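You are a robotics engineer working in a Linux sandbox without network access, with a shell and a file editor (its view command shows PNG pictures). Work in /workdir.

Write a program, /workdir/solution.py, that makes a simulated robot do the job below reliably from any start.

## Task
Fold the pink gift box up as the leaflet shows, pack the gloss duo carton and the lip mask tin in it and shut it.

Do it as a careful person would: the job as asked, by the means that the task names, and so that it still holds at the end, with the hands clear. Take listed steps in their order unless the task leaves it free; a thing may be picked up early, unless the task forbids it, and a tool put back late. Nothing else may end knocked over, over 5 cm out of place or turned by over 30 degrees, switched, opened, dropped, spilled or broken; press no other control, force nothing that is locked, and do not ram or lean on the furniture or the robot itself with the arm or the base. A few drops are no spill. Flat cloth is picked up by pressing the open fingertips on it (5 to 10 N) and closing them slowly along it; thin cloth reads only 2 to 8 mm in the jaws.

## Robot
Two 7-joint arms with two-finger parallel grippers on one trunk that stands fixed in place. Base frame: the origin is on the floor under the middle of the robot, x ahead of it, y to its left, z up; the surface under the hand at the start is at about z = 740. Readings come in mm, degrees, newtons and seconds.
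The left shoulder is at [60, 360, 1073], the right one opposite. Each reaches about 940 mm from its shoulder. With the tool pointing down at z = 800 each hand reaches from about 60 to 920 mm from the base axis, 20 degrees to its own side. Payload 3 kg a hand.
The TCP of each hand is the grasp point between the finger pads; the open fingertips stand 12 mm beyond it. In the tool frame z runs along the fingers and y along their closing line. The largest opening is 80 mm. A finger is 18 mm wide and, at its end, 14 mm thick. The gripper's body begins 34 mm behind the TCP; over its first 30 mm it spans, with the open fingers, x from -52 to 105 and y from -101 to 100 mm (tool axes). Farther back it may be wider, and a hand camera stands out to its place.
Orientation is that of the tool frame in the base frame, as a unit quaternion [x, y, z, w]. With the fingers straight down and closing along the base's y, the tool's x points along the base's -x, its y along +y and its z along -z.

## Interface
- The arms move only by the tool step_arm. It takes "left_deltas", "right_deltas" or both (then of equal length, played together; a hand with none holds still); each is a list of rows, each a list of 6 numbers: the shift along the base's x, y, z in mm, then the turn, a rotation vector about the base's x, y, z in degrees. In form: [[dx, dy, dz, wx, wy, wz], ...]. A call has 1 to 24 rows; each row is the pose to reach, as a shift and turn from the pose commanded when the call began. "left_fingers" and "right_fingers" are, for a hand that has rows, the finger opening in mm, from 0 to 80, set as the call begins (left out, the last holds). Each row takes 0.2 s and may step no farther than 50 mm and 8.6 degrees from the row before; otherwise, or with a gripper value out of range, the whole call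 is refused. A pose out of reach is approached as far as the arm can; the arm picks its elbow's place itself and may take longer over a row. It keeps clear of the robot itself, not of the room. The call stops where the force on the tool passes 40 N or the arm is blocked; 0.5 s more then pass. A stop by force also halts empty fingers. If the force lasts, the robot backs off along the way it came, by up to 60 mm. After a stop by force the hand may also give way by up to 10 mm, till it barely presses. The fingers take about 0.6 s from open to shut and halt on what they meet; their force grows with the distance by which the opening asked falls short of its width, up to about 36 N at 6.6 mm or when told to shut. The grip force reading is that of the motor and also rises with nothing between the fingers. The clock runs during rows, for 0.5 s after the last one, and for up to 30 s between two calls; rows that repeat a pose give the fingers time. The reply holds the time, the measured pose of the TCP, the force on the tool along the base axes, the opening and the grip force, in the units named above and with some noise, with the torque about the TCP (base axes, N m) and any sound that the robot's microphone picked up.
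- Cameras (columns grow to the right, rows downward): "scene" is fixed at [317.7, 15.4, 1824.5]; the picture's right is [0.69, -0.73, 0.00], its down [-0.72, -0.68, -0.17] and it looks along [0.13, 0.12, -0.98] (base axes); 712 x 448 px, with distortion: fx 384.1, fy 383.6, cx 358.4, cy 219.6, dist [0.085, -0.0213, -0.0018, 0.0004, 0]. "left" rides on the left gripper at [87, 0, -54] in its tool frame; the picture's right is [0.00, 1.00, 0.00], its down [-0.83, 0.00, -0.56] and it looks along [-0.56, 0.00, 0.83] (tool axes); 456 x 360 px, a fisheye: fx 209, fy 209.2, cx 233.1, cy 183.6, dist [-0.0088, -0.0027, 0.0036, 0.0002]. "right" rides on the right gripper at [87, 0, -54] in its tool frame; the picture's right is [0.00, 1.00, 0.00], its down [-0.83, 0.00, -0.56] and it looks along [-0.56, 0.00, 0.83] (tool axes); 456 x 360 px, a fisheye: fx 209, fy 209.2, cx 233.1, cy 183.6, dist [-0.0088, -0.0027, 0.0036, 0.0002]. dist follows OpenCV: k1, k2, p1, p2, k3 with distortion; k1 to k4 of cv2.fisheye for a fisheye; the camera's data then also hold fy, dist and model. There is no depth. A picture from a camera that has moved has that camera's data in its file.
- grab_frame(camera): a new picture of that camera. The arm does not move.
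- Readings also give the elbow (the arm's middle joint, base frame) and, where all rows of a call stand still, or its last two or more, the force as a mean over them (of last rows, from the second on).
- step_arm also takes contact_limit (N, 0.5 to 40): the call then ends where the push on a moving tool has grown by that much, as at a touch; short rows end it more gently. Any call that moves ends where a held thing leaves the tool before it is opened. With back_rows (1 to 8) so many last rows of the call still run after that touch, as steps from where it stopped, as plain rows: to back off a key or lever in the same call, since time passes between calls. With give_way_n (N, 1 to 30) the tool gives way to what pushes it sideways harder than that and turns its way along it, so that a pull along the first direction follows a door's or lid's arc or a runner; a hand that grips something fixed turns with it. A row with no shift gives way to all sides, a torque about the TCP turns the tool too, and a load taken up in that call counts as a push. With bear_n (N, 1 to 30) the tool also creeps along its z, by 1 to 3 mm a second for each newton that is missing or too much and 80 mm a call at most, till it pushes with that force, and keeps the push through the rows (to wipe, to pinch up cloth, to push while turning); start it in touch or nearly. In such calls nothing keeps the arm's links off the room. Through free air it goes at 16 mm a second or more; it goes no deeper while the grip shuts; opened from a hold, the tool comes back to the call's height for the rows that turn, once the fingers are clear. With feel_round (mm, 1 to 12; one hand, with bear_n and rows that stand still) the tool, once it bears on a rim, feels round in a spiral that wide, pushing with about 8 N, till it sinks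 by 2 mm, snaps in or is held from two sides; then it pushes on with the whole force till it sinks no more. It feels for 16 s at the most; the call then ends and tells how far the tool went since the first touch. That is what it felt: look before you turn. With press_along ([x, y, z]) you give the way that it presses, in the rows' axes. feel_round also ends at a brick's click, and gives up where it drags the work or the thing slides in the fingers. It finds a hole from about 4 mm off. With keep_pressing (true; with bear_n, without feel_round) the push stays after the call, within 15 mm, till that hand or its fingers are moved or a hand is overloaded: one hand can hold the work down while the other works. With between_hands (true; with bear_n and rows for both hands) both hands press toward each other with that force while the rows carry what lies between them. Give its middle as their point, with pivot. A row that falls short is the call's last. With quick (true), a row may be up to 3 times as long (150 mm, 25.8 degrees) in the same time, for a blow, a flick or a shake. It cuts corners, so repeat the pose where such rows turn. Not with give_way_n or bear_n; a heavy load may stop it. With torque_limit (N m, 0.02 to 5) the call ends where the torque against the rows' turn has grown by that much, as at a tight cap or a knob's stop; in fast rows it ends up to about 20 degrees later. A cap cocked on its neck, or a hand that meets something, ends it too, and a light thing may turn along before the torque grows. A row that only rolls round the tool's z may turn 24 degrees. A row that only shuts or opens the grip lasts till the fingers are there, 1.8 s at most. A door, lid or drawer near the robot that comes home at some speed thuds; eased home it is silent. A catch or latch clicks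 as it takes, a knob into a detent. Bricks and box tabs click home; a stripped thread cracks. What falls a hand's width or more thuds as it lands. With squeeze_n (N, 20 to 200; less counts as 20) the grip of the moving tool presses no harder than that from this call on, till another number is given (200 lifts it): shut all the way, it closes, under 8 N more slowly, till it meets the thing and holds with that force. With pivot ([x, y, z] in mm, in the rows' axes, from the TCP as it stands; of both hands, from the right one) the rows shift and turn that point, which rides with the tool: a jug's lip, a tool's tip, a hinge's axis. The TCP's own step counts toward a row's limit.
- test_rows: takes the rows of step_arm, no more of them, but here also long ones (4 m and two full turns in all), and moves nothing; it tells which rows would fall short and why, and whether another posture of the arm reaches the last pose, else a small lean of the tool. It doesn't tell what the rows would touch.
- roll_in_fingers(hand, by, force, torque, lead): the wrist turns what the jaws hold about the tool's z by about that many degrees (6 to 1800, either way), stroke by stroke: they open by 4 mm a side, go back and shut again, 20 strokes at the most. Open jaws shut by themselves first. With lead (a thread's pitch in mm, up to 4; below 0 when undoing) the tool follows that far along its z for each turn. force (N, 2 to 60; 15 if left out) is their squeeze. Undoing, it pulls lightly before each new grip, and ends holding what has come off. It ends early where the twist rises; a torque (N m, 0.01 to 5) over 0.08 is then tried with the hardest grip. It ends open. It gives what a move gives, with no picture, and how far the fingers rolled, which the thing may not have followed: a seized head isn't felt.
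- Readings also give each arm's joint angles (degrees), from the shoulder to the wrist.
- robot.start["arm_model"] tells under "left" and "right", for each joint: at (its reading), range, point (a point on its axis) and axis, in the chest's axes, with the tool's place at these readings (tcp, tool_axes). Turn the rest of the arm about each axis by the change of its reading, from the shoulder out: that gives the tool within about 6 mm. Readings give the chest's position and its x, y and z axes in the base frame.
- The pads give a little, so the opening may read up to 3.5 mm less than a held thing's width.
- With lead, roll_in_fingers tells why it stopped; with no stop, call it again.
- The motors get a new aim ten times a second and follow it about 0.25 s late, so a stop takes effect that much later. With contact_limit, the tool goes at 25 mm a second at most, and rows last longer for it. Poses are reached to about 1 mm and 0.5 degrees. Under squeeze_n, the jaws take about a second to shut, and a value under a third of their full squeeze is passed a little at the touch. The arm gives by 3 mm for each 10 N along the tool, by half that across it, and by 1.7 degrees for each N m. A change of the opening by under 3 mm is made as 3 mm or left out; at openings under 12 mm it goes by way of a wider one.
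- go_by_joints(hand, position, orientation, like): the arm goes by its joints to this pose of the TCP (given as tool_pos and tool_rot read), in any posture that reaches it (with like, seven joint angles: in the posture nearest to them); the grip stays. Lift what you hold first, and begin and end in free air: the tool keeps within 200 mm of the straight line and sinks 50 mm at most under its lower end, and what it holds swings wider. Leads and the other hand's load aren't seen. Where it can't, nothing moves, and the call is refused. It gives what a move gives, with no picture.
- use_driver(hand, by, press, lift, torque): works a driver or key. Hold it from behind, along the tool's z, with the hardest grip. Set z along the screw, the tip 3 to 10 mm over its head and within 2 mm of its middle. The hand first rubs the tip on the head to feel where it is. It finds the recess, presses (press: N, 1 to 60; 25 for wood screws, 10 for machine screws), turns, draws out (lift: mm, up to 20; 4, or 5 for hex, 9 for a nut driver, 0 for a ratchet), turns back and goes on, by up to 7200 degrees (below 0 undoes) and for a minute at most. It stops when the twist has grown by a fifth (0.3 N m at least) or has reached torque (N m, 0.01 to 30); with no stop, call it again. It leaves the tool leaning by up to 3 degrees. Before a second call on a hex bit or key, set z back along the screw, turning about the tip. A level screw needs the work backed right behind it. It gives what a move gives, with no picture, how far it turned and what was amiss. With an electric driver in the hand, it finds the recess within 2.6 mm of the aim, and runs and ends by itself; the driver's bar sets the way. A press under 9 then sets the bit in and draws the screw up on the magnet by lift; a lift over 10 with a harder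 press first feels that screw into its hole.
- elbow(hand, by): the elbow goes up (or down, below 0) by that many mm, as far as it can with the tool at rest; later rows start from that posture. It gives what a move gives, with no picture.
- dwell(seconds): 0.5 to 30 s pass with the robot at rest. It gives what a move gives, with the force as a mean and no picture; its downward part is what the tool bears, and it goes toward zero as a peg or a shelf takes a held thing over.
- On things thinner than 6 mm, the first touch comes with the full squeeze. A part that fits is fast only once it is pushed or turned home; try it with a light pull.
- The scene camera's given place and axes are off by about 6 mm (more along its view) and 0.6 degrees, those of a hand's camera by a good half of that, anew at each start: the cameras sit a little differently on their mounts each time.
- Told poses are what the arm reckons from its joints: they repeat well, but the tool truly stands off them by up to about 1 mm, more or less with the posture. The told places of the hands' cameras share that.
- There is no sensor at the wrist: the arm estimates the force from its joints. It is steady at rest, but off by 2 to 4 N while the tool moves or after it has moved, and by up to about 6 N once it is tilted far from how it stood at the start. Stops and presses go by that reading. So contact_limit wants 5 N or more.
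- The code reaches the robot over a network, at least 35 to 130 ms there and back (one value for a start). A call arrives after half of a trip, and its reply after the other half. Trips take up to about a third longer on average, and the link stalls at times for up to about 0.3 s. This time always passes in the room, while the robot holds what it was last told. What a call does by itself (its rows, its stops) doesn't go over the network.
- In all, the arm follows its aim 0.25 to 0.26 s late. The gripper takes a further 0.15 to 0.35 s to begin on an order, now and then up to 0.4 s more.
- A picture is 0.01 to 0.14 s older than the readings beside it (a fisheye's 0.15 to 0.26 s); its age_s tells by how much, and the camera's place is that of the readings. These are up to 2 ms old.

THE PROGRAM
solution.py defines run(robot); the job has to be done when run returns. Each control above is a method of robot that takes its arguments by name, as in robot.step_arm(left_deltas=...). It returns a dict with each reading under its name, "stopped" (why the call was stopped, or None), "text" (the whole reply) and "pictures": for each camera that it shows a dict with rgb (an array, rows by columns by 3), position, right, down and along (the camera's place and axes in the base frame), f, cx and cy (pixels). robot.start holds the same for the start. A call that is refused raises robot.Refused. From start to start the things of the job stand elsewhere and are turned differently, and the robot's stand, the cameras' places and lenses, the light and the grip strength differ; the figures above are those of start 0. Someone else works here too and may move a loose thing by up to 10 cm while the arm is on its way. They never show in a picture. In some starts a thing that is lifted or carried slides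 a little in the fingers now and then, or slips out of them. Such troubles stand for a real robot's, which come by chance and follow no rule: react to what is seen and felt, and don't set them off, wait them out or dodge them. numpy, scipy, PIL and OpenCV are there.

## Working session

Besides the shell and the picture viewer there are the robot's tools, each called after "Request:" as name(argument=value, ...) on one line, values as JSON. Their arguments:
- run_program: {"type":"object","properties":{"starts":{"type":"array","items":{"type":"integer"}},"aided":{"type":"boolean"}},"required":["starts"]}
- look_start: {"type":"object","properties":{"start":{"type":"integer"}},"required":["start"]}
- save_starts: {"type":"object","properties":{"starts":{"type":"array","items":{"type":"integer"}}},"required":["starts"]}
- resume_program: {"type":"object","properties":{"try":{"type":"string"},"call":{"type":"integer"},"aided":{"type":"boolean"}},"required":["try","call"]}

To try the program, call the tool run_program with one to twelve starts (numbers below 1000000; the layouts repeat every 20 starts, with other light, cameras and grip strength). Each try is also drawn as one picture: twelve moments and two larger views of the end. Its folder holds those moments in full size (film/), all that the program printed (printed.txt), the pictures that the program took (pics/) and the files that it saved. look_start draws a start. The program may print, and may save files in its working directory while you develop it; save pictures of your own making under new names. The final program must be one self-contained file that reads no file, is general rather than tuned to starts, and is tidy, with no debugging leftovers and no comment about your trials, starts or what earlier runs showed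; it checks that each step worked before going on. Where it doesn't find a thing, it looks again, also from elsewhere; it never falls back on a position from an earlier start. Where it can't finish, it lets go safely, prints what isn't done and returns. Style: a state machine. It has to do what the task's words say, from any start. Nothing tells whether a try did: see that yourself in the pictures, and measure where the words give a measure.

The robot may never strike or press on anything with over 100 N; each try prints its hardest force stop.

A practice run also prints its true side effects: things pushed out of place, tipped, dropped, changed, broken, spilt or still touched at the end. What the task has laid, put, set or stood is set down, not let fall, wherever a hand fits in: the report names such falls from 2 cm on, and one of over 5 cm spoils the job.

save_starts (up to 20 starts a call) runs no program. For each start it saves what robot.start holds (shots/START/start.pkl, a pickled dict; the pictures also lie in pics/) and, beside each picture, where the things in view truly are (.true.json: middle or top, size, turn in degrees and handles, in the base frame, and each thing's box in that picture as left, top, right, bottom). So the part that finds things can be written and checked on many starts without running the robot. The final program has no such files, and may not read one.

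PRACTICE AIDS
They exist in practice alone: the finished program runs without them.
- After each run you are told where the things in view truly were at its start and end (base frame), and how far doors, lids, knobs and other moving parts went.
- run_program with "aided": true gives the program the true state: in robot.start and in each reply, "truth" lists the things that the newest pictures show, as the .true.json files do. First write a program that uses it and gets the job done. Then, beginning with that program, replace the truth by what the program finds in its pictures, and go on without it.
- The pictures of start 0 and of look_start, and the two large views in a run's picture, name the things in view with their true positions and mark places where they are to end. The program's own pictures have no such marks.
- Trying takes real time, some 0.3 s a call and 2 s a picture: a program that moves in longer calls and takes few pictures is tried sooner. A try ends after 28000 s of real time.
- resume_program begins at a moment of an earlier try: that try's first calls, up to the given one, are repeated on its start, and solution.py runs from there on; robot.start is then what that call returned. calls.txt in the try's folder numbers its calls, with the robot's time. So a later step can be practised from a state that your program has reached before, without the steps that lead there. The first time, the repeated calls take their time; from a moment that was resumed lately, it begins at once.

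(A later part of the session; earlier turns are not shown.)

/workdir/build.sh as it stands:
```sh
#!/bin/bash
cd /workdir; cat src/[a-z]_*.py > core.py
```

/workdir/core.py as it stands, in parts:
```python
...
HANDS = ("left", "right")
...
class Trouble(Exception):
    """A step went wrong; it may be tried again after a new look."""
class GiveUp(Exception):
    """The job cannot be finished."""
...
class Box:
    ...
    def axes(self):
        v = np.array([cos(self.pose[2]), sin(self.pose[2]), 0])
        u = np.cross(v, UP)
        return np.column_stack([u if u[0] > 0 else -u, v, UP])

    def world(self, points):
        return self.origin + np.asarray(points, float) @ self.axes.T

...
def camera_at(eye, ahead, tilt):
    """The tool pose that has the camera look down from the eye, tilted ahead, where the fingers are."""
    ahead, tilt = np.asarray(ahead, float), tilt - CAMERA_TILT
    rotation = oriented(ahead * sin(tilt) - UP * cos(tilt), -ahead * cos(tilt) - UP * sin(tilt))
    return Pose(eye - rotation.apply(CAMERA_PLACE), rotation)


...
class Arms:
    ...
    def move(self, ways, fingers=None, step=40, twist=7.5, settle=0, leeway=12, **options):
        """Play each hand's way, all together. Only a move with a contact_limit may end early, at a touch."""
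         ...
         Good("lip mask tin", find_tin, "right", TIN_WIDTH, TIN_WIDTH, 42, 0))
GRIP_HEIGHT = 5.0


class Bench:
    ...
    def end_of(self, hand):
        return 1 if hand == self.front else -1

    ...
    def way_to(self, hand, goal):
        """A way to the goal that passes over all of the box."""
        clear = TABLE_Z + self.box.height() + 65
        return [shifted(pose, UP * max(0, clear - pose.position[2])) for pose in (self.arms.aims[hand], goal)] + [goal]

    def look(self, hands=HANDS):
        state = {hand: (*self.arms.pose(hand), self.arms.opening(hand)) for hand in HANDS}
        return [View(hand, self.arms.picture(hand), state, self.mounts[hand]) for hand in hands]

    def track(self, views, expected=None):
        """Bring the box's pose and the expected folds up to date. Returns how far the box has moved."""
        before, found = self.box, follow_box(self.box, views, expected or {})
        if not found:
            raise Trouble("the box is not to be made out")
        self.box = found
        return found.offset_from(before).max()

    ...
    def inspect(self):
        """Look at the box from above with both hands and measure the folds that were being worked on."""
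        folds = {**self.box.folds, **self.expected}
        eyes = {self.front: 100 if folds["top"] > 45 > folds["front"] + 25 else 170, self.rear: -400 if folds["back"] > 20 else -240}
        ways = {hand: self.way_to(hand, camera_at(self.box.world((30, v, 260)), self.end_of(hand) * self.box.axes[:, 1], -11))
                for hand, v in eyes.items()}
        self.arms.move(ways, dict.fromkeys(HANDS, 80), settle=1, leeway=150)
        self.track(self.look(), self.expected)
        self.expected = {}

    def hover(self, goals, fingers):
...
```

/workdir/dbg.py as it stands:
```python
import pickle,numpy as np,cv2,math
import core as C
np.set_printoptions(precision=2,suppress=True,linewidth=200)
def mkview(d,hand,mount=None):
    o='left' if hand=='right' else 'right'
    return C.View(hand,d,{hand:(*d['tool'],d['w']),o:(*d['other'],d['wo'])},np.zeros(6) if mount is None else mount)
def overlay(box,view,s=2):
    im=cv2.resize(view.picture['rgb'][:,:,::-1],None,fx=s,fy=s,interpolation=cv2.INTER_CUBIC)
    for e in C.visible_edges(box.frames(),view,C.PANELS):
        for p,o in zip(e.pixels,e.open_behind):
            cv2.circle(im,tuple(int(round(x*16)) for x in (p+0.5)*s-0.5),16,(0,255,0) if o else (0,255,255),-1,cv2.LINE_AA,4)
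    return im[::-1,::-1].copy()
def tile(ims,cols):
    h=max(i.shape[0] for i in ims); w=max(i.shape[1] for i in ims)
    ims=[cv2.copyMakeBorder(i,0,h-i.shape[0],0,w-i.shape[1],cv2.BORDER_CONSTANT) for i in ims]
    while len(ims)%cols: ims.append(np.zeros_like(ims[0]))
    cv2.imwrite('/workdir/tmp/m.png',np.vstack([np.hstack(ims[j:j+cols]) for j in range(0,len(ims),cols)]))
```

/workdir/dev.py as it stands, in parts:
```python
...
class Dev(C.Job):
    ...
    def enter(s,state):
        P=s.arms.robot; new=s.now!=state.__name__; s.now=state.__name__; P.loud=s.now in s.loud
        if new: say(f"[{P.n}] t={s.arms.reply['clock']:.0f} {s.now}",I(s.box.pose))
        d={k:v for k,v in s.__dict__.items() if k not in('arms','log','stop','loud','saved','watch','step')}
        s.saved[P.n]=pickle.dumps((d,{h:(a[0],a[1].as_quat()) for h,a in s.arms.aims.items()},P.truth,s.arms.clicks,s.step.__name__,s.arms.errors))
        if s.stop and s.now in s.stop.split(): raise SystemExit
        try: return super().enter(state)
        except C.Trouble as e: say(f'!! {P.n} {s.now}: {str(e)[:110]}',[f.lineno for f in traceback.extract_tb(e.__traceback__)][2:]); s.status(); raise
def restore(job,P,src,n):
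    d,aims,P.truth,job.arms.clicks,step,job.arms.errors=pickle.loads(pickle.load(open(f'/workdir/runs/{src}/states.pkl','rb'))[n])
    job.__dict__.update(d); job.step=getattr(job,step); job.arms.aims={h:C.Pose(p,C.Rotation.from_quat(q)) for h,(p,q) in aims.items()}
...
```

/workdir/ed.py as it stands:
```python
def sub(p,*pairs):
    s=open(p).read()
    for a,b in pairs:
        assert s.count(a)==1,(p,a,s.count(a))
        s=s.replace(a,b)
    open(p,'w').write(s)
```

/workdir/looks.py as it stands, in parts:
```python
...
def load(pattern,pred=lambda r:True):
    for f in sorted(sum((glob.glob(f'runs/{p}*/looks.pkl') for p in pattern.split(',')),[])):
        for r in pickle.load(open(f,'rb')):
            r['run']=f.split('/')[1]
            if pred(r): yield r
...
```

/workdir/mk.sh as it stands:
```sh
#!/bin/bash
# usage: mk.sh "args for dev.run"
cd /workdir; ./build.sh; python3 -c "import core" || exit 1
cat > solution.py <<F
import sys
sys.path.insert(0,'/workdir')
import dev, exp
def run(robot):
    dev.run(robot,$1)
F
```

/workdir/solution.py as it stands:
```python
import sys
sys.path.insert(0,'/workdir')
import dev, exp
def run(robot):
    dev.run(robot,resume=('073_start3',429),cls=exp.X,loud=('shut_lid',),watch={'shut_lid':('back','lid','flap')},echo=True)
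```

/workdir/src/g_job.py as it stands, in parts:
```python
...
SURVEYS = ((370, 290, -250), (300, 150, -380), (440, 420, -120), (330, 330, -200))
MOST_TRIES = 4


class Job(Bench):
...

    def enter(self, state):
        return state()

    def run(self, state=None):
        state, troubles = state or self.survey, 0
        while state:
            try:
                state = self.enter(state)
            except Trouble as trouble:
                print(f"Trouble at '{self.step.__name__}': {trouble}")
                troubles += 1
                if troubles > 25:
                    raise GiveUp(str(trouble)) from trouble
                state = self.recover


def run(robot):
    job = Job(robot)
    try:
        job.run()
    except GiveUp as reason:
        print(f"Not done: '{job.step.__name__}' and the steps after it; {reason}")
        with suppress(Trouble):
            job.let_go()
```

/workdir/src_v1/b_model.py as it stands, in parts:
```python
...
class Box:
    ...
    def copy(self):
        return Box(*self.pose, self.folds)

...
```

```bash
cd /workdir && python3 - <<'E'
from ed import sub
sub('src/f_bench.py',('''        """Look at the box from above with both hands and measure the folds that were being worked on."""
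        folds = {**self.box.folds, **self.expected}
        eyes = {self.front: 100 if folds["top"] > 45 > folds["front"] + 25 else 170, self.rear: -400 if folds["back"] > 20 else -240}
        ways = {hand: self.way_to(hand, camera_at(self.box.world((30, v, 260)), self.end_of(hand) * self.box.axes[:, 1], -11))
                for hand, v in eyes.items()}
        self.arms.move(ways, dict.fromkeys(HANDS, 80), settle=1, leeway=150)
        self.track(self.look(), self.expected)
        self.expected = {}
''','''        """Look at the box with both hands, if need be from several places, and measure the folds being worked on."""
        folds = {**self.box.folds, **self.expected}
        eyes = {self.front: 100 if folds["top"] > 45 > folds["front"] + 25 else 170, self.rear: -400 if folds["back"] > 20 else -240}
        for u, z in VANTAGES:
            goals = {hand: camera_at(self.box.world((u, v, z)), self.end_of(hand) * self.box.axes[:, 1], -11) for hand, v in eyes.items()}
            self.arms.move({hand: self.way_to(hand, goal) for hand, goal in goals.items()}, dict.fromkeys(HANDS, 80), settle=1, leeway=150)
            with suppress(Trouble):
                self.track(self.look(), self.expected)
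                self.expected = {}
                return
        raise Trouble("the box is not to be made out from anywhere")
'''),('''GRIP_HEIGHT = 5.0
''','''GRIP_HEIGHT = 5.0
VANTAGES = ((30, 260), (-20, 340), (80, 320))
'''))
sub('src/g_job.py',('''    def enter(self, state):
        return state()

    def run(self, state=None):
        state, troubles = state or self.survey, 0
        while state:
            try:
                state = self.enter(state)
''','''    def run(self):
        state, troubles = self.step, 0
        while state:
            try:
                state = state()
'''),('if troubles > 25:','if troubles > MOST_TROUBLES:'),('MOST_TRIES = 4\n','MOST_TRIES = 5\nMOST_TROUBLES = 25\n'),
('''    except GiveUp as reason:
        print(f"Not done: '{job.step.__name__}' and the steps after it; {reason}")
        with suppress(Trouble):
''','''    except (GiveUp, ArithmeticError, ValueError, cv2.error) as reason:
        print(f"Not done: '{job.step.__name__}' and the steps after it; {reason}")
        with suppress(Trouble):
'''))
sub('dev.py',('''        try: return super().enter(state)
''','''        try: return state()
'''),('''def restore(''','''    def run(s,state=None):
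        state,troubles=state or s.survey,0
        while state:
            try: state=s.enter(state)
            except C.Trouble as e:
                print(f"Trouble at '{s.step.__name__}': {str(e)[:90]}"); troubles+=1
                if troubles>8: raise C.GiveUp(str(e))
                state=s.recover
def restore('''))
E
./build.sh; cp core.py solution.py; python3 -m pyflakes core.py; awk 'length>135' core.py | wc -l
```

```text
4
python3.13: No module named pyflakes
```

Request:
run_program(starts=[208])

```text
start 208: the program ran to its end; ended at 773 s after 422 calls; force stops 0; side effects: none; picture: runs/076_start208/film.png
truly, at the start (base frame, mm): pink gift box middle [497.0, -68.0, 741.0], turned 146.0 degrees; gloss duo carton middle [466.0, 305.0, 749.0], turned -9.0 degrees; pink gift box inside top [496.0, -70.0, 743.0], turned 146.0 degrees; lip mask tin middle [434.0, -423.0, 749.0], turned -82.0 degrees; pink gift box left lid wing middle [467.0, -297.0, 741.0], turned to 0.0 degrees (shut 90.0, open 0.0); pink gift box left back ear middle [533.0, -218.0, 741.0], turned to 0.0 degrees (shut 90.0, open 0.0); pink gift box inner wall middle [584.0, 60.0, 741.0], turned to 0.0 degrees (shut 90.0, open 0.0); pink gift box wall top middle [570.0, 39.0, 741.0], turned to -0.0 degrees (shut 90.0, open 0.0); pink gift box front wall middle [555.0, 18.0, 741.0], turned to -0.0 degrees (shut 90.0, open 0.0); pink gift box right front ear middle [462.0, 84.0, 741.0], turned to -0.0 degrees (shut 90.0, open 0.0); pink gift box left front ear middle [651.0, -44.0, 741.0], turned to -0.0 degrees (shut 90.0, open 0.0); gift box leaflet middle [826.0, -31.0, 873.0], turned -74.0 degrees; pink gift box left side middle [591.0, -132.0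, 741.0], turned to 0.0 degrees (shut 90.0, open 0.0); pink gift box lid middle [382.0, -237.0, 741.0], turned to 0.0 degrees (shut 90.0, open 0.0); pink gift box back wall middle [438.0, -155.0, 741.0], turned to -0.0 degrees (shut 90.0, open 0.0); pink gift box lid flap middle [329.0, -315.0, 741.0], turned to 0.0 degrees (shut 90.0, open 0.0)
truly, at the end (base frame, mm): pink gift box inside top [527.0, 173.0, 743.0], turned -179.0 degrees; pink gift box wall top middle [525.0, 253.0, 787.0], turned to 85.2 degrees (shut 90.0, open 0.0); pink gift box front wall middle [525.0, 256.0, 764.0], turned to 89.4 degrees (shut 90.0, open 0.0); pink gift box inner wall middle [525.0, 249.0, 765.0], turned to 94.2 degrees (shut 90.0, open 0.0); pink gift box lid flap middle [525.0, 245.0, 764.0], turned to 85.0 degrees (shut 90.0, open 0.0); pink gift box lid middle [527.0, 167.0, 784.0], turned to 94.2 degrees (shut 90.0, open 0.0); pink gift box left side middle [618.0, 176.0, 764.0], turned to 89.4 degrees (shut 90.0, open 0.0); pink gift box right lid wing middle [440.0, 168.0, 767.0], turned to 91.0 degrees (shut 90.0, open 0.0); pink gift box right side middle [435.0, 172.0, 764.0], turned to 89.4 degrees (shut 90.0, open 0.0); dishtowel middle [674.0, 576.0, 759.0], its own corners [[647.0, 661.0, 743.0], [567.0, 503.0, 743.0], [762.0, 485.0, 743.0], [710.0, 712.0, 743.0]], 31% lying open; pink gift box back wall middle [528.0, 92.0, 764.0], turned to 87.3 degrees (shut 90.0, open 0.0); gift box leaflet middle [826.0, -31.0, 873.0], turned -74.0 degrees
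truly, parts that move: pink gift box left lid wing turns from 90 (shut) to 0 (open) degrees: 0 at the start, 0 to 164.8 on the way, 95.2 at the end; pink gift box left back ear turns from 90 (shut) to 0 (open) degrees: 0 at the start, -14.1 to 146.3 on the way, 89.5 at the end; pink gift box inner wall turns from 90 (shut) to 0 (open) degrees: 0 at the start, -2.6 to 108.2 on the way, 94.2 at the end; pink gift box wall top turns from 90 (shut) to 0 (open) degrees: -0 at the start, -0 to 135.3 on the way, 85.2 at the end; pink gift box front wall turns from 90 (shut) to 0 (open) degrees: -0 at the start, -0.1 to 90.6 on the way, 89.4 at the end; pink gift box right front ear turns from 90 (shut) to 0 (open) degrees: -0 at the start, -23.9 to 147.5 on the way, 89.6 at the end; pink gift box left front ear turns from 90 (shut) to 0 (open) degrees: -0 at the start, -13.8 to 148.4 on the way, 89.6 at the end; pink gift box left side turns from 90 (shut) to 0 (open) degrees: 0 at the start, 0 to 142.7 on the way, 89.4 at the end
Trouble at 'pack': the fingers do not pass round the gloss duo carton
```

View /workdir/runs/076_start208/film.png

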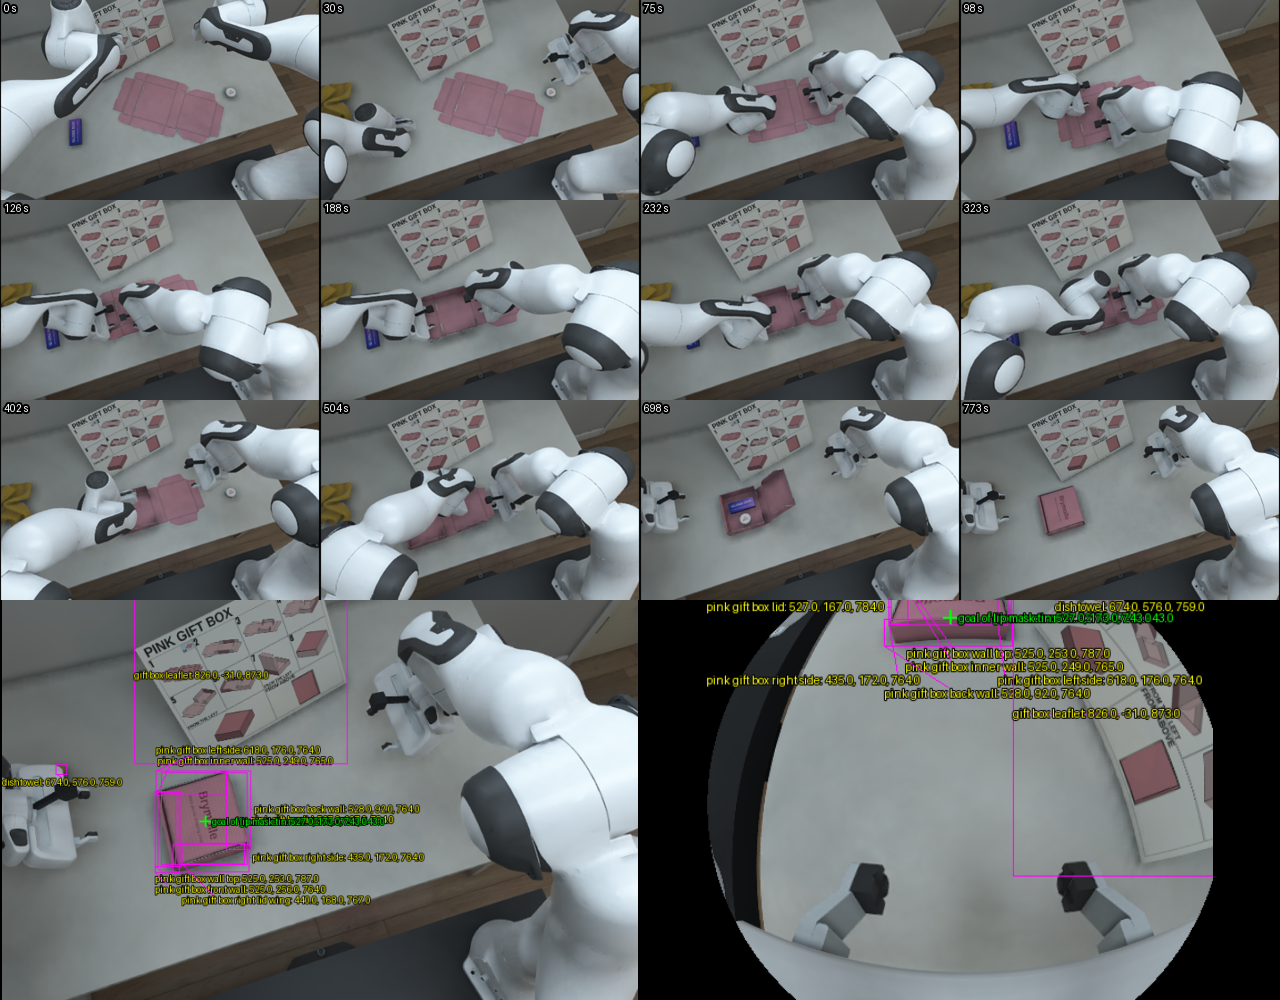

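```bash
cd /workdir && cp solution.py tmp/fallback_v1.py; ls runs/076_start208 runs/076_start208/film; ls runs/076_start208/pics | wc -l; ls runs/076_start208/pics | tail -70 | tr '\n' ' '
```

```text
runs/076_start208:
calls.txt
film
film.png
pics
printed.txt
solution.py

runs/076_start208/film:
00_0s.png
01_30s.png
02_75s.png
03_98s.png
04_126s.png
05_188s.png
06_232s.png
07_323s.png
08_402s.png
09_504s.png
10_698s.png
11_773s.png
224
332_left.json 332_left.png 333_right.json 333_right.png 335_left.json 335_left.png 343_left.json 343_left.png 344_right.json 344_right.png 346_left.json 346_left.png 359_left.json 359_left.png 360_right.json 360_right.png 363_left.json 363_left.png 374_left.json 374_left.png 375_right.json 375_right.png 377_left.json 377_left.png 379_left.json 379_left.png 385_left.json 385_left.png 386_right.json 386_right.png 388_left.json 388_left.png 390_left.json 390_left.png 396_right.json 396_right.png 404_left.json 404_left.png 407_left.json 407_left.png 408_right.json 408_right.png 410_right.json 410_right.png 412_right.json 412_right.png 419_left.json 419_left.png 427_right.json 427_right.png 430_left.json 430_left.png 431_right.json 431_right.png 434_left.json 434_left.png 443_left.json 443_left.png 444_right.json 444_right.png 447_left.json 447_left.png 458_left.json 458_left.png 459_right.json 459_right.png 470_left.json 470_left.png 471_right.json 471_right.png 
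```

```bash
cd /workdir && python3 - <<'E'
import cv2,json
from dbg import tile
ims=[]
for n in (377,379,385,388,390):
    ims.append(cv2.imread(f'runs/076_start208/pics/{n}_left.png')[::-1,::-1].copy())
    print(n,json.load(open(f'runs/076_start208/pics/{n}_left.json'))['position'] if 0 else list(json.load(open(f'runs/076_start208/pics/{n}_left.json')).items())[:3])
tile(ims,3)
E
grep -n '' runs/076_start208/calls.txt | sed -n '325,345p' | tr '\n' ';'
```

```text
377 [('position', [425.0, 404.5, 978.5]), ('right', [0.0026, 1.0, 0.0019]), ('down', [0.9068, -0.0031, 0.4216])]
379 [('position', [397.2, 404.7, 879.5]), ('right', [0.0038, 1.0, 0.0044]), ('down', [0.8264, -0.0055, 0.5631])]
385 [('position', [553.8, 340.2, 998.2]), ('right', [-0.9999, -0.0156, -0.0028]), ('down', [-0.0148, 0.9823, -0.1871])]
388 [('position', [424.9, 405.5, 978.4]), ('right', [-0.0044, 1.0, -0.0021]), ('down', [0.9051, 0.0049, 0.4254])]
390 [('position', [370.7, 476.9, 880.2]), ('right', [0.0022, 1.0, -0.0065]), ('down', [0.8265, 0.0019, 0.563])]
325:325 597.1 s step_arm;326:326 602.7 s dwell;327:327 607.1 s step_arm;328:328 609.5 s step_arm;329:329 609.5 s grab_frame;330:330 609.7 s grab_frame;331:331 614.8 s step_arm;332:332 614.8 s grab_frame;333:333 616.4 s step_arm;334:334 616.5 s grab_frame;335:335 618.1 s step_arm;336:336 619.5 s step_arm;337:337 621.3 s step_arm;338:338 626.1 s step_arm;339:339 626.2 s grab_frame;340:340 626.3 s grab_frame;341:341 630.6 s step_arm;342:342 630.7 s grab_frame;343:343 632.3 s step_arm;344:344 632.4 s grab_frame;345:345 634.0 s step_arm;
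```

View /workdir/tmp/m.png

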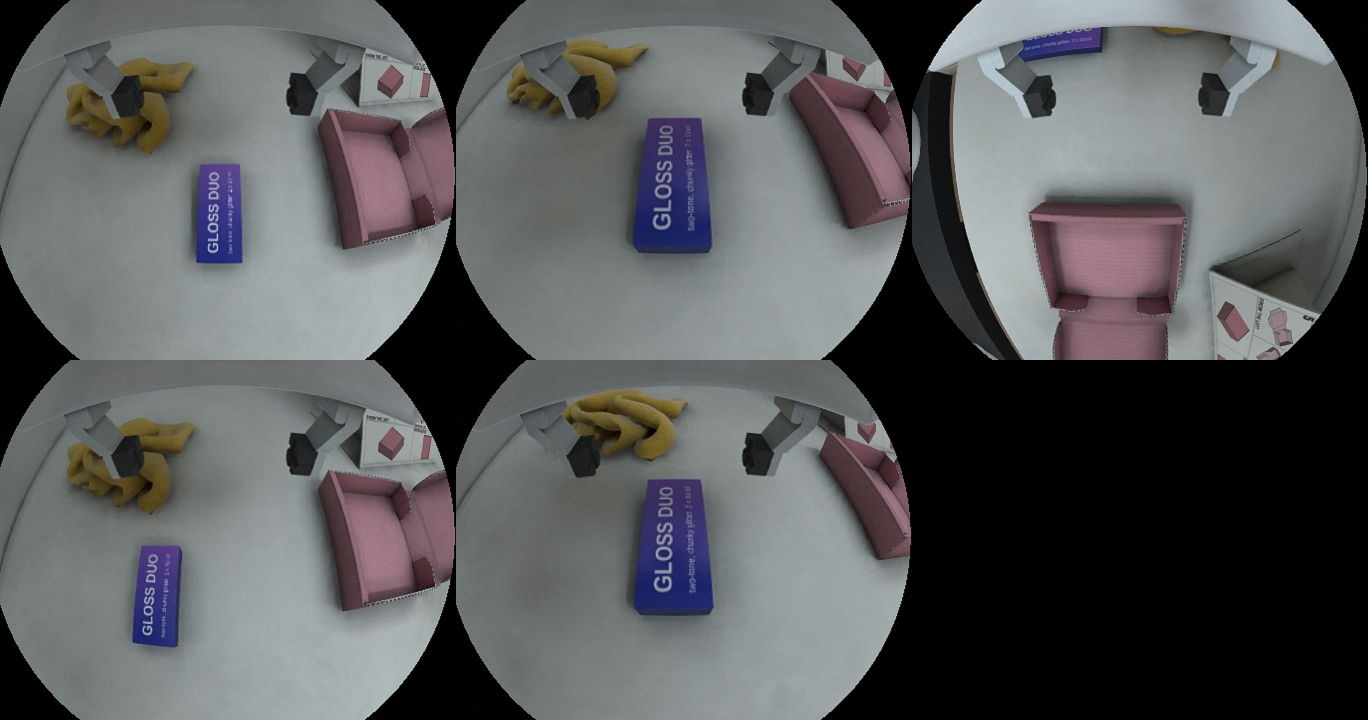

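```bash
cd /workdir && ./mk.sh "echo=False"
```

```text
(no output)
```

Request:
run_program(starts=[21,22], aided=true)

```text
start 21: the program ran to its end; ended at 731 s after 399 calls; force stops 0; side effects: none; picture: runs/077_start21/film.png
truly, at the start (base frame, mm): pink gift box middle [539.0, 163.0, 741.0], turned -180.0 degrees; gloss duo carton middle [461.0, 461.0, 749.0], turned -98.0 degrees; pink gift box inside top [539.0, 161.0, 743.0], turned -180.0 degrees; lip mask tin middle [531.0, -240.0, 749.0], turned -123.0 degrees; pink gift box inner wall middle [538.0, 318.0, 741.0], turned to 0.0 degrees (shut 90.0, open 0.0); pink gift box wall top middle [539.0, 293.0, 741.0], turned to -0.0 degrees (shut 90.0, open 0.0); pink gift box front wall middle [539.0, 267.0, 741.0], turned to -0.0 degrees (shut 90.0, open 0.0); pink gift box right front ear middle [425.0, 269.0, 741.0], turned to -0.0 degrees (shut 90.0, open 0.0); pink gift box left front ear middle [653.0, 270.0, 741.0], turned to -0.0 degrees (shut 90.0, open 0.0); pink gift box right lid wing middle [436.0, -44.0, 741.0], turned to 0.0 degrees (shut 90.0, open 0.0); pink gift box lid middle [541.0, -41.0, 741.0], turned to 0.0 degrees (shut 90.0, open 0.0); pink gift box lid flap middle [541.0, -135.0, 741.0], turned to 0.0 degrees (shut 90.0, open 0.0); pink gift box right back ear middle [426.0, 58.0, 741.0], turned to 0.0 degrees (shut 90.0, open 0.0); pink gift box back wall middle [540.0, 58.0, 741.0], turned to -0.0 degrees (shut 90.0, open 0.0); pink gift box left lid wing middle [645.0, -43.0, 741.0], turned to 0.0 degrees (shut 90.0, open 0.0); pink gift box right side middle [425.0, 162.0, 741.0], turned to 0.0 degrees (shut 90.0, open 0.0)
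truly, at the end (base frame, mm): pink gift box inside top [544.0, 174.0, 743.0], turned -179.0 degrees; pink gift box wall top middle [543.0, 254.0, 787.0], turned to 85.7 degrees (shut 90.0, open 0.0); pink gift box front wall middle [543.0, 257.0, 764.0], turned to 89.4 degrees (shut 90.0, open 0.0); pink gift box inner wall middle [543.0, 250.0, 765.0], turned to 94.0 degrees (shut 90.0, open 0.0); pink gift box lid flap middle [543.0, 246.0, 765.0], turned to 84.9 degrees (shut 90.0, open 0.0); pink gift box lid middle [544.0, 168.0, 785.0], turned to 94.0 degrees (shut 90.0, open 0.0); pink gift box left side middle [636.0, 177.0, 764.0], turned to 89.4 degrees (shut 90.0, open 0.0); pink gift box right lid wing middle [457.0, 170.0, 767.0], turned to 91.6 degrees (shut 90.0, open 0.0); pink gift box right side middle [452.0, 174.0, 764.0], turned to 89.4 degrees (shut 90.0, open 0.0); gift box leaflet middle [798.0, 190.0, 873.0], turned -86.0 degrees; pink gift box back wall middle [545.0, 93.0, 764.0], turned to 87.3 degrees (shut 90.0, open 0.0); dishtowel middle [724.0, 726.0, 759.0], its own corners [[697.0, 811.0, 743.0], [617.0, 653.0, 743.0], [812.0, 635.0, 743.0], [760.0, 862.0, 743.0]], 31% lying open
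truly, parts that move: pink gift box inner wall turns from 90 (shut) to 0 (open) degrees: 0 at the start, -3.1 to 108.9 on the way, 94 at the end; pink gift box wall top turns from 90 (shut) to 0 (open) degrees: -0 at the start, -0 to 135.7 on the way, 85.7 at the end; pink gift box front wall turns from 90 (shut) to 0 (open) degrees: -0 at the start, -0.1 to 90.5 on the way, 89.4 at the end; pink gift box right front ear turns from 90 (shut) to 0 (open) degrees: -0 at the start, -21.8 to 147.9 on the way, 89.6 at the end; pink gift box left front ear turns from 90 (shut) to 0 (open) degrees: -0 at the start, -16.1 to 148.2 on the way, 89.6 at the end; pink gift box right lid wing turns from 90 (shut) to 0 (open) degrees: 0 at the start, 0 to 158.8 on the way, 91.6 at the end; pink gift box lid turns from 90 (shut) to 0 (open) degrees: 0 at the start, -0.5 to 94 on the way, 94 at the end; pink gift box lid flap turns from 90 (shut) to 0 (open) degrees: 0 at the start, 0 to 99.6 on the way, 84.9 at the end
DONE 399

start 22: the program ran to its end; ended at 1122 s after 574 calls; force stops 1, the hardest at 40 N; side effects: lip mask tin was let fall 3 cm into its place; picture: runs/077_start22/film.png
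truly, at the start (base frame, mm): pink gift box middle [534.0, 218.0, 741.0], turned 156.0 degrees; gloss duo carton middle [548.0, 523.0, 749.0], turned -50.0 degrees; pink gift box inside top [533.0, 216.0, 743.0], turned 156.0 degrees; lip mask tin middle [487.0, -190.0, 749.0], turned -99.0 degrees; pink gift box left lid wing middle [544.0, -13.0, 741.0], turned to 0.0 degrees (shut 90.0, open 0.0); pink gift box lid flap middle [411.0, -53.0, 741.0], turned to 0.0 degrees (shut 90.0, open 0.0); pink gift box lid middle [450.0, 33.0, 741.0], turned to 0.0 degrees (shut 90.0, open 0.0); pink gift box left back ear middle [595.0, 77.0, 741.0], turned to 0.0 degrees (shut 90.0, open 0.0); pink gift box back wall middle [491.0, 123.0, 741.0], turned to -0.0 degrees (shut 90.0, open 0.0); pink gift box right lid wing middle [354.0, 73.0, 741.0], turned to 0.0 degrees (shut 90.0, open 0.0); pink gift box right front ear middle [474.0, 362.0, 741.0], turned to -0.0 degrees (shut 90.0, open 0.0); pink gift box right back ear middle [387.0, 171.0, 741.0], turned to 0.0 degrees (shut 90.0, open 0.0); pink gift box right side middle [430.0, 265.0, 741.0], turned to 0.0 degrees (shut 90.0, open 0.0); pink gift box left side middle [638.0, 171.0, 741.0], turned to 0.0 degrees (shut 90.0, open 0.0); pink gift box wall top middle [587.0, 337.0, 741.0], turned to -0.0 degrees (shut 90.0, open 0.0); pink gift box inner wall middle [598.0, 360.0, 741.0], turned to 0.0 degrees (shut 90.0, open 0.0)
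truly, at the end (base frame, mm): pink gift box middle [543.0, 174.0, 741.0], turned -179.0 degrees; gloss duo carton middle [570.0, 168.0, 752.0], turned -89.0 degrees; pink gift box inside top [543.0, 172.0, 743.0], turned -179.0 degrees; lip mask tin middle [482.0, 158.0, 752.0], turned -101.0 degrees; pink gift box wall top middle [542.0, 252.0, 786.0], turned to 91.7 degrees (shut 90.0, open 0.0); pink gift box front wall middle [542.0, 255.0, 764.0], turned to 89.3 degrees (shut 90.0, open 0.0); pink gift box left side middle [635.0, 175.0, 764.0], turned to 89.3 degrees (shut 90.0, open 0.0); pink gift box lid flap middle [543.0, 106.0, 942.0], turned to -20.9 degrees (shut 90.0, open 0.0); pink gift box right side middle [451.0, 173.0, 764.0], turned to 89.3 degrees (shut 90.0, open 0.0); pink gift box left lid wing middle [630.0, 104.0, 848.0], turned to 92.0 degrees (shut 90.0, open 0.0); pink gift box lid middle [544.0, 86.0, 850.0], turned to 54.7 degrees (shut 90.0, open 0.0); pink gift box right lid wing middle [456.0, 102.0, 848.0], turned to 87.5 degrees (shut 90.0, open 0.0); pink gift box left back ear middle [610.0, 95.0, 764.0], turned to 86.4 degrees (shut 90.0, open 0.0); pink gift box right back ear middle [477.0, 93.0, 764.0], turned to 86.4 degrees (shut 90.0, open 0.0); pink gift box back wall middle [544.0, 78.0, 759.0], turned to 51.9 degrees (shut 90.0, open 0.0); gift box leaflet middle [813.0, 154.0, 873.0], turned -96.0 degrees
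truly, parts that move: pink gift box left lid wing turns from 90 (shut) to 0 (open) degrees: 0 at the start, 0 to 162.6 on the way, 92 at the end; pink gift box lid flap turns from 90 (shut) to 0 (open) degrees: 0 at the start, -25.9 to 98.2 on the way, -20.9 at the end; pink gift box lid turns from 90 (shut) to 0 (open) degrees: 0 at the start, -0.5 to 90.6 on the way, 54.7 at the end; pink gift box left back ear turns from 90 (shut) to 0 (open) degrees: 0 at the start, -17.7 to 146.8 on the way, 86.4 at the end; pink gift box back wall turns from 90 (shut) to 0 (open) degrees: -0 at the start, -3.9 to 90.6 on the way, 51.9 at the end; pink gift box right lid wing turns from 90 (shut) to 0 (open) degrees: 0 at the start, 0 to 154.3 on the way, 87.5 at the end; pink gift box right front ear turns from 90 (shut) to 0 (open) degrees: -0 at the start, -22 to 150.3 on the way, 89.6 at the end; pink gift box right back ear turns from 90 (shut) to 0 (open) degrees: 0 at the start, -22.3 to 145.8 on the way, 86.4 at the end
Trouble at 'pack': a pose is out of reach
Trouble at 'pack': a pose is out of reach
Trouble at 'pack': a pose is out of reach
Trouble at 'shut_lid': the flap stands on the front wall
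Trouble at 'shut_lid': the arm stopped in row 4 (right hand): the force on the tool passed its limit at 40 N (the
574 GiveUp('it did not come about in 5 tries') [('run', 86), ('enter', 81), ('shut_lid', 1289), ('begin', 965)]
```

Request:
run_program(starts=[24,26], aided=true)

```text
start 24: the program ran to its end; ended at 757 s after 396 calls; force stops 0; side effects: none; picture: runs/078_start24/film.png
truly, at the start (base frame, mm): pink gift box middle [461.0, 20.0, 741.0], turned 175.0 degrees; gloss duo carton middle [407.0, 338.0, 749.0], turned 87.0 degrees; pink gift box inside top [461.0, 18.0, 743.0], turned 175.0 degrees; lip mask tin middle [455.0, -369.0, 749.0], turned -78.0 degrees; pink gift box left lid wing middle [548.0, -194.0, 741.0], turned to 0.0 degrees (shut 90.0, open 0.0); gift box leaflet middle [817.0, 95.0, 873.0], turned -72.0 degrees; pink gift box left front ear middle [584.0, 117.0, 741.0], turned to -0.0 degrees (shut 90.0, open 0.0); pink gift box inner wall middle [474.0, 175.0, 741.0], turned to 0.0 degrees (shut 90.0, open 0.0); pink gift box left back ear middle [566.0, -93.0, 741.0], turned to 0.0 degrees (shut 90.0, open 0.0); pink gift box lid flap middle [436.0, -277.0, 741.0], turned to 0.0 degrees (shut 90.0, open 0.0); pink gift box lid middle [444.0, -183.0, 741.0], turned to 0.0 degrees (shut 90.0, open 0.0); pink gift box wall top middle [472.0, 149.0, 741.0], turned to -0.0 degrees (shut 90.0, open 0.0); pink gift box front wall middle [470.0, 124.0, 741.0], turned to -0.0 degrees (shut 90.0, open 0.0); pink gift box back wall middle [452.0, -84.0, 741.0], turned to -0.0 degrees (shut 90.0, open 0.0); pink gift box left side middle [575.0, 10.0, 741.0], turned to 0.0 degrees (shut 90.0, open 0.0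); pink gift box right lid wing middle [340.0, -177.0, 741.0], turned to 0.0 degrees (shut 90.0, open 0.0)
truly, at the end (base frame, mm): pink gift box inside top [531.0, 170.0, 743.0], turned -180.0 degrees; pink gift box wall top middle [530.0, 250.0, 787.0], turned to 85.0 degrees (shut 90.0, open 0.0); pink gift box front wall middle [530.0, 253.0, 764.0], turned to 89.4 degrees (shut 90.0, open 0.0); pink gift box inner wall middle [530.0, 246.0, 765.0], turned to 94.6 degrees (shut 90.0, open 0.0); pink gift box lid flap middle [531.0, 242.0, 763.0], turned to 84.3 degrees (shut 90.0, open 0.0); pink gift box lid middle [531.0, 164.0, 784.0], turned to 94.7 degrees (shut 90.0, open 0.0); pink gift box left side middle [623.0, 172.0, 764.0], turned to 89.5 degrees (shut 90.0, open 0.0); pink gift box right lid wing middle [445.0, 166.0, 766.0], turned to 93.0 degrees (shut 90.0, open 0.0); pink gift box right side middle [439.0, 171.0, 764.0], turned to 89.5 degrees (shut 90.0, open 0.0); pink gift box back wall middle [532.0, 89.0, 764.0], turned to 87.4 degrees (shut 90.0, open 0.0); dishtowel middle [674.0, 626.0, 759.0], its own corners [[647.0, 711.0, 743.0], [567.0, 553.0, 743.0], [762.0, 535.0, 743.0], [710.0, 762.0, 743.0]], 31% lying open; gift box leaflet middle [817.0, 95.0, 873.0], turned -72.0 degrees
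truly, parts that move: pink gift box left lid wing turns from 90 (shut) to 0 (open) degrees: 0 at the start, 0 to 166.1 on the way, 95.9 at the end; pink gift box left front ear turns from 90 (shut) to 0 (open) degrees: -0 at the start, -17.5 to 148.3 on the way, 89.6 at the end; pink gift box inner wall turns from 90 (shut) to 0 (open) degrees: 0 at the start, -1.9 to 108.4 on the way, 94.6 at the end; pink gift box left back ear turns from 90 (shut) to 0 (open) degrees: 0 at the start, -17.8 to 147.9 on the way, 89.6 at the end; pink gift box lid flap turns from 90 (shut) to 0 (open) degrees: 0 at the start, 0 to 98.3 on the way, 84.3 at the end; pink gift box lid turns from 90 (shut) to 0 (open) degrees: 0 at the start, -0.5 to 94.7 on the way, 94.7 at the end; pink gift box wall top turns from 90 (shut) to 0 (open) degrees: -0 at the start, -0 to 135.2 on the way, 85 at the end; pink gift box front wall turns from 90 (shut) to 0 (open) degrees: -0 at the start, -0.1 to 90.8 on the way, 89.4 at the end
DONE 396

start 26: the program ran to its end; ended at 802 s after 423 calls; force stops 0; side effects: none; picture: runs/078_start26/film.png
truly, at the start (base frame, mm): pink gift box middle [612.0, -70.0, 741.0], turned 28.0 degrees; gloss duo carton middle [612.0, 358.0, 749.0], turned 161.0 degrees; pink gift box inside top [611.0, -69.0, 743.0], turned 28.0 degrees; lip mask tin middle [535.0, -373.0, 749.0], turned -109.0 degrees; pink gift box left front ear middle [563.0, -219.0, 741.0], turned to -0.0 degrees (shut 90.0, open 0.0); pink gift box lid middle [516.0, 108.0, 741.0], turned to 0.0 degrees (shut 90.0, open 0.0); pink gift box lid flap middle [471.0, 192.0, 741.0], turned to 0.0 degrees (shut 90.0, open 0.0); pink gift box inner wall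 middle [686.0, -207.0, 741.0], turned to 0.0 degrees (shut 90.0, open 0.0); pink gift box right lid wing middle [606.0, 161.0, 741.0], turned to 0.0 degrees (shut 90.0, open 0.0); pink gift box wall top middle [674.0, -185.0, 741.0], turned to -0.0 degrees (shut 90.0, open 0.0); pink gift box left lid wing middle [423.0, 62.0, 741.0], turned to 0.0 degrees (shut 90.0, open 0.0); pink gift box front wall middle [662.0, -162.0, 741.0], turned to -0.0 degrees (shut 90.0, open 0.0); pink gift box back wall middle [563.0, 21.0, 741.0], turned to -0.0 degrees (shut 90.0, open 0.0); pink gift box left side middle [512.0, -125.0, 741.0], turned to 0.0 degrees (shut 90.0, open 0.0); pink gift box right back ear middle [663.0, 75.0, 741.0], turned to 0.0 degrees (shut 90.0, open 0.0); pink gift box left back ear middle [463.0, -33.0, 741.0], turned to 0.0 degrees (shut 90.0, open 0.0)
truly, at the end (base frame, mm): pink gift box inside top [574.0, -231.0, 743.0], turned 0.0 degrees; pink gift box wall top middle [573.0, -311.0, 786.0], turned to 90.8 degrees (shut 90.0, open 0.0); pink gift box front wall middle [573.0, -315.0, 764.0], turned to 89.4 degrees (shut 90.0, open 0.0); pink gift box inner wall middle [573.0, -308.0, 764.0], turned to 88.4 degrees (shut 90.0, open 0.0); pink gift box lid flap middle [573.0, -303.0, 765.0], turned to 85.6 degrees (shut 90.0, open 0.0); pink gift box lid middle [574.0, -226.0, 785.0], turned to 93.9 degrees (shut 90.0, open 0.0); pink gift box right side middle [665.0, -233.0, 764.0], turned to 89.4 degrees (shut 90.0, open 0.0); pink gift box left lid wing middle [487.0, -228.0, 768.0], turned to 91.5 degrees (shut 90.0, open 0.0); pink gift box left side middle [482.0, -233.0, 764.0], turned to 89.4 degrees (shut 90.0, open 0.0);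 pink gift box back wall middle [574.0, -150.0, 764.0], turned to 87.3 degrees (shut 90.0, open 0.0); gift box leaflet middle [901.0, 99.0, 873.0], turned -95.0 degrees
truly, parts that move: pink gift box left front ear turns from 90 (shut) to 0 (open) degrees: -0 at the start, -23.1 to 150.3 on the way, 89.6 at the end; pink gift box lid turns from 90 (shut) to 0 (open) degrees: 0 at the start, -0.5 to 93.9 on the way, 93.9 at the end; pink gift box lid flap turns from 90 (shut) to 0 (open) degrees: 0 at the start, 0 to 98.6 on the way, 85.6 at the end; pink gift box inner wall turns from 90 (shut) to 0 (open) degrees: 0 at the start, -1.6 to 108.5 on the way, 88.4 at the end; pink gift box right lid wing turns from 90 (shut) to 0 (open) degrees: 0 at the start, 0 to 161.6 on the way, 93.8 at the end; pink gift box wall top turns from 90 (shut) to 0 (open) degrees: -0 at the start, -0 to 135.9 on the way, 90.8 at the end; pink gift box left lid wing turns from 90 (shut) to 0 (open) degrees: 0 at the start, 0 to 158.7 on the way, 91.5 at the end; pink gift box front wall turns from 90 (shut) to 0 (open) degrees: -0 at the start, -0.1 to 90.7 on the way, 89.4 at the end
DONE 423
```

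```bash
cd /workdir; ls -d runs/07[7-9]* runs/08*
```

```text
runs/077_start21
runs/077_start22
runs/078_start24
runs/078_start26ls: cannot access 'runs/08*': No such file or directory
```

```bash
cd /workdir && cut -c1-150 runs/077_start22/log.txt | sed -n '/pack/,$p' | head -60; for s in 077_start21 078_start24 078_start26; do echo == $s; grep -v '^\[' runs/$s/log.txt | cut -c1-100 | awk '{ if ($0 ~ /moved [0-9] $/) next; print}' | grep -E '#|j[0-9]|moved [0-9][0-9]|w[nf]=|P=|!!' ; done
```

```text
[368] t=714 pack (537,338,91)
   # 402 ['right hand out of reach, approached as far as the arm can: row 5 (row 5: the arm is stretched; short']
!! 402 pack: a pose is out of reach [912, 621]
     402 F (29,185,152) (0,4,-1) w80 g0 L (-67,-4,67) (2,1,1) w50 g33
[402] t=774 recover (537,338,91)
   # 403 ['right hand out of reach, approached as far as the arm can: row 8 (row 8: the arm is stretched; short']
!! 403 recover: a pose is out of reach [933, 924, 627, 621]
     403 L (-68,-5,41) (3,1,2) w50 g33
   # 406 ['right hand out of reach, approached as far as the arm can: row 4 (row 4: the arm is stretched; short']
!! 406 recover: a pose is out of reach [711, 621]
     406 F (30,185,191) (0,2,-2) w80 g0 L (-69,-8,212) (2,2,0) w80 g0
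   # 407 ['right hand out of reach, approached as far as the arm can: row 2 (row 2: the arm is stretched; short']
[410] t=788 move_box (537,338,91)
  420 err[-0.3 -0.4 -0.1] moved 1  2s
[420] t=808 pack (539,169,90)
   # 421 ['right hand out of reach, approached as far as the arm can: row 17 (row 17: the arm is stretched; sho']
  425 err[-0.4 -1.  -0. ] moved 1  2s
[425] t=820 bend_lid (539,168,90)
  439 err[-0.1 -1.3 -0. ] moved 0 B=51/90 L=34/35
[439] t=848 shut_lid (539,169,90)
!! 459 shut_lid: the flap stands on the front wall [1329]
     459 F (0,126,90) (-1,5,-2) w60 g0 L (2,-45,50) (1,0,10) w80 g0
[459] t=884 recover (539,171,90)
  463 err[-0.2 -1.2  0.3] moved 3 B=88/86 L=81/83 P=31/91 3s
[463] t=891 shut_lid (541,172,90)
   # 485 ['stopped in row 4 (right hand): the force on the tool passed its limit at 40 N (the readings are from']
!! 485 shut_lid: the arm stopped in row 4 (right hand): the force on the tool passed its limit at 40 N (the readings are from a [614]
     485 F (0,125,91) (1,5,-2) w60 g0 L (0,-42,42) (1,1,2) w80 g0
[485] t=933 recover (541,171,90)
  489 err[-0.7 -0.5  0.6] moved 46 B=55/74 L=48/51 P=31/-17 10s
[489] t=940 move_box (541,217,91)
[499] t=968 shut_lid (539,170,90)
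  524 err[-0.4 -0.4 -0.4] moved 2 B=39/74 L=74/54 P=85/-21
  549 err[-0.2 -1.2 -0.2] moved 2 B=40/74 L=74/54 P=85/-21
  574 err[-0.5 -1.5 -0.3] moved 2 B=40/74 L=74/55 P=85/-21
     574 F (30,186,151) (-1,3,0) w80 g0 L (28,-414,150) (2,1,0) w80 g0
== 077_start21
  45 err[-0.2 -1.4  0.4] moved 13 
  64 err[ 0.5 -0.4  0.3] moved 12 sn=15/17 sf=18/21
  71 err[-0.2  8.  -1.7] moved 10 
  88 err[ 0.9 -0.1 -0.6] moved 13 sn=84/84 sf=83/82
   # 202 ['stopped in row 3 (left hand): the held thing left the toolasured o']
   # 205 ['heard: click, click']
  231 err[ 0.7 -0.1  0.2] moved 4 wn=16/15 wf=20/23
  255 err[ 0.6  0.1 -0. ] moved 3 wn=93/92 wf=96/96
  272 err[-1.6 -0.8  0.1] moved 9 P=31/29
  278 err[ 0.5 -0.4 -0.5] moved 3 P=53/54
  303 err[ 1.4  0.4 -0.5] moved 2 B=26/26 P=59/54
  316 err[ 1.2  0.1 -0.4] moved 1 B=43/42 P=53/54
  399 err[ 0.5  0.6 -0.2] moved 4 B=87/87 L=94/94 P=65/85
== 078_start24
  53 err[ 0.5 -0.7  0. ] moved 13 sn=13/16 sf=15/20
   # 204 ['heard: click, click']
  229 err[ 0.8  0.1 -0.6] moved 4 wn=15/15 wf=17/24
  253 err[ 0.6 -0.3  0.4] moved 4 wn=92/93 wf=111/96
  270 err[ 0.1 -1.5 -0. ] moved 9 P=29/29 wf=111/96 4s
  276 err[ 0.7 -0.2 -0.1] moved 1 P=53/54 wf=111/96
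  301 err[ 1.  -0.1 -0.2] moved 2 B=25/26 P=52/54 wf=111/96
  315 err[ 1.4  0.2 -0.1] moved 1 B=42/42 P=53/54 wf=111/96
  371 err[ 1.3  0.  -0.1] moved 2 B=50/90 L=34/36 wf=111/96
  396 err[1.  0.7 0.4] moved 4 B=88/87 L=94/95 P=67/84 wf=111/96
== 078_start26
  45 err[-0.1  1.1  0.3] moved 36  2s
  53 err[-0.3  1.  -0.3] moved 10 
  72 err[-0.6  1.4 -0.1] moved 10 sn=15/18 sf=18/21
  78 err[ -0.1 -11.    1.8] moved 12 
  95 err[ 0.   1.2 -0.2] moved 11 sn=84/84 sf=83/82
   # 209 ['stopped in row 2 (right hand): the held thing left the toolasured ']
   # 218 ['heard: click, click']
  243 err[-0.5  1.   0.7] moved 5 wn=18/17 wf=19/24
  267 err[-0.5  1.9  0.4] moved 2 wn=92/92 wf=94/94
  284 err[-1.4  1.8  0.4] moved 7 P=34/32 4s
  290 err[-0.6  1.7  0.8] moved 1 P=52/52
  315 err[ 0.4  1.  -0.2] moved 2 B=26/26 P=57/52
  328 err[0.7 0.5 0.2] moved 55 B=26/26 P=58/52 5s
  341 err[-0.3  1.3  0.5] moved 4 B=40/42 P=50/52
  423 err[-0.  -0.4 -0.1] moved 4 B=87/87 L=93/94 P=65/86 3s
```

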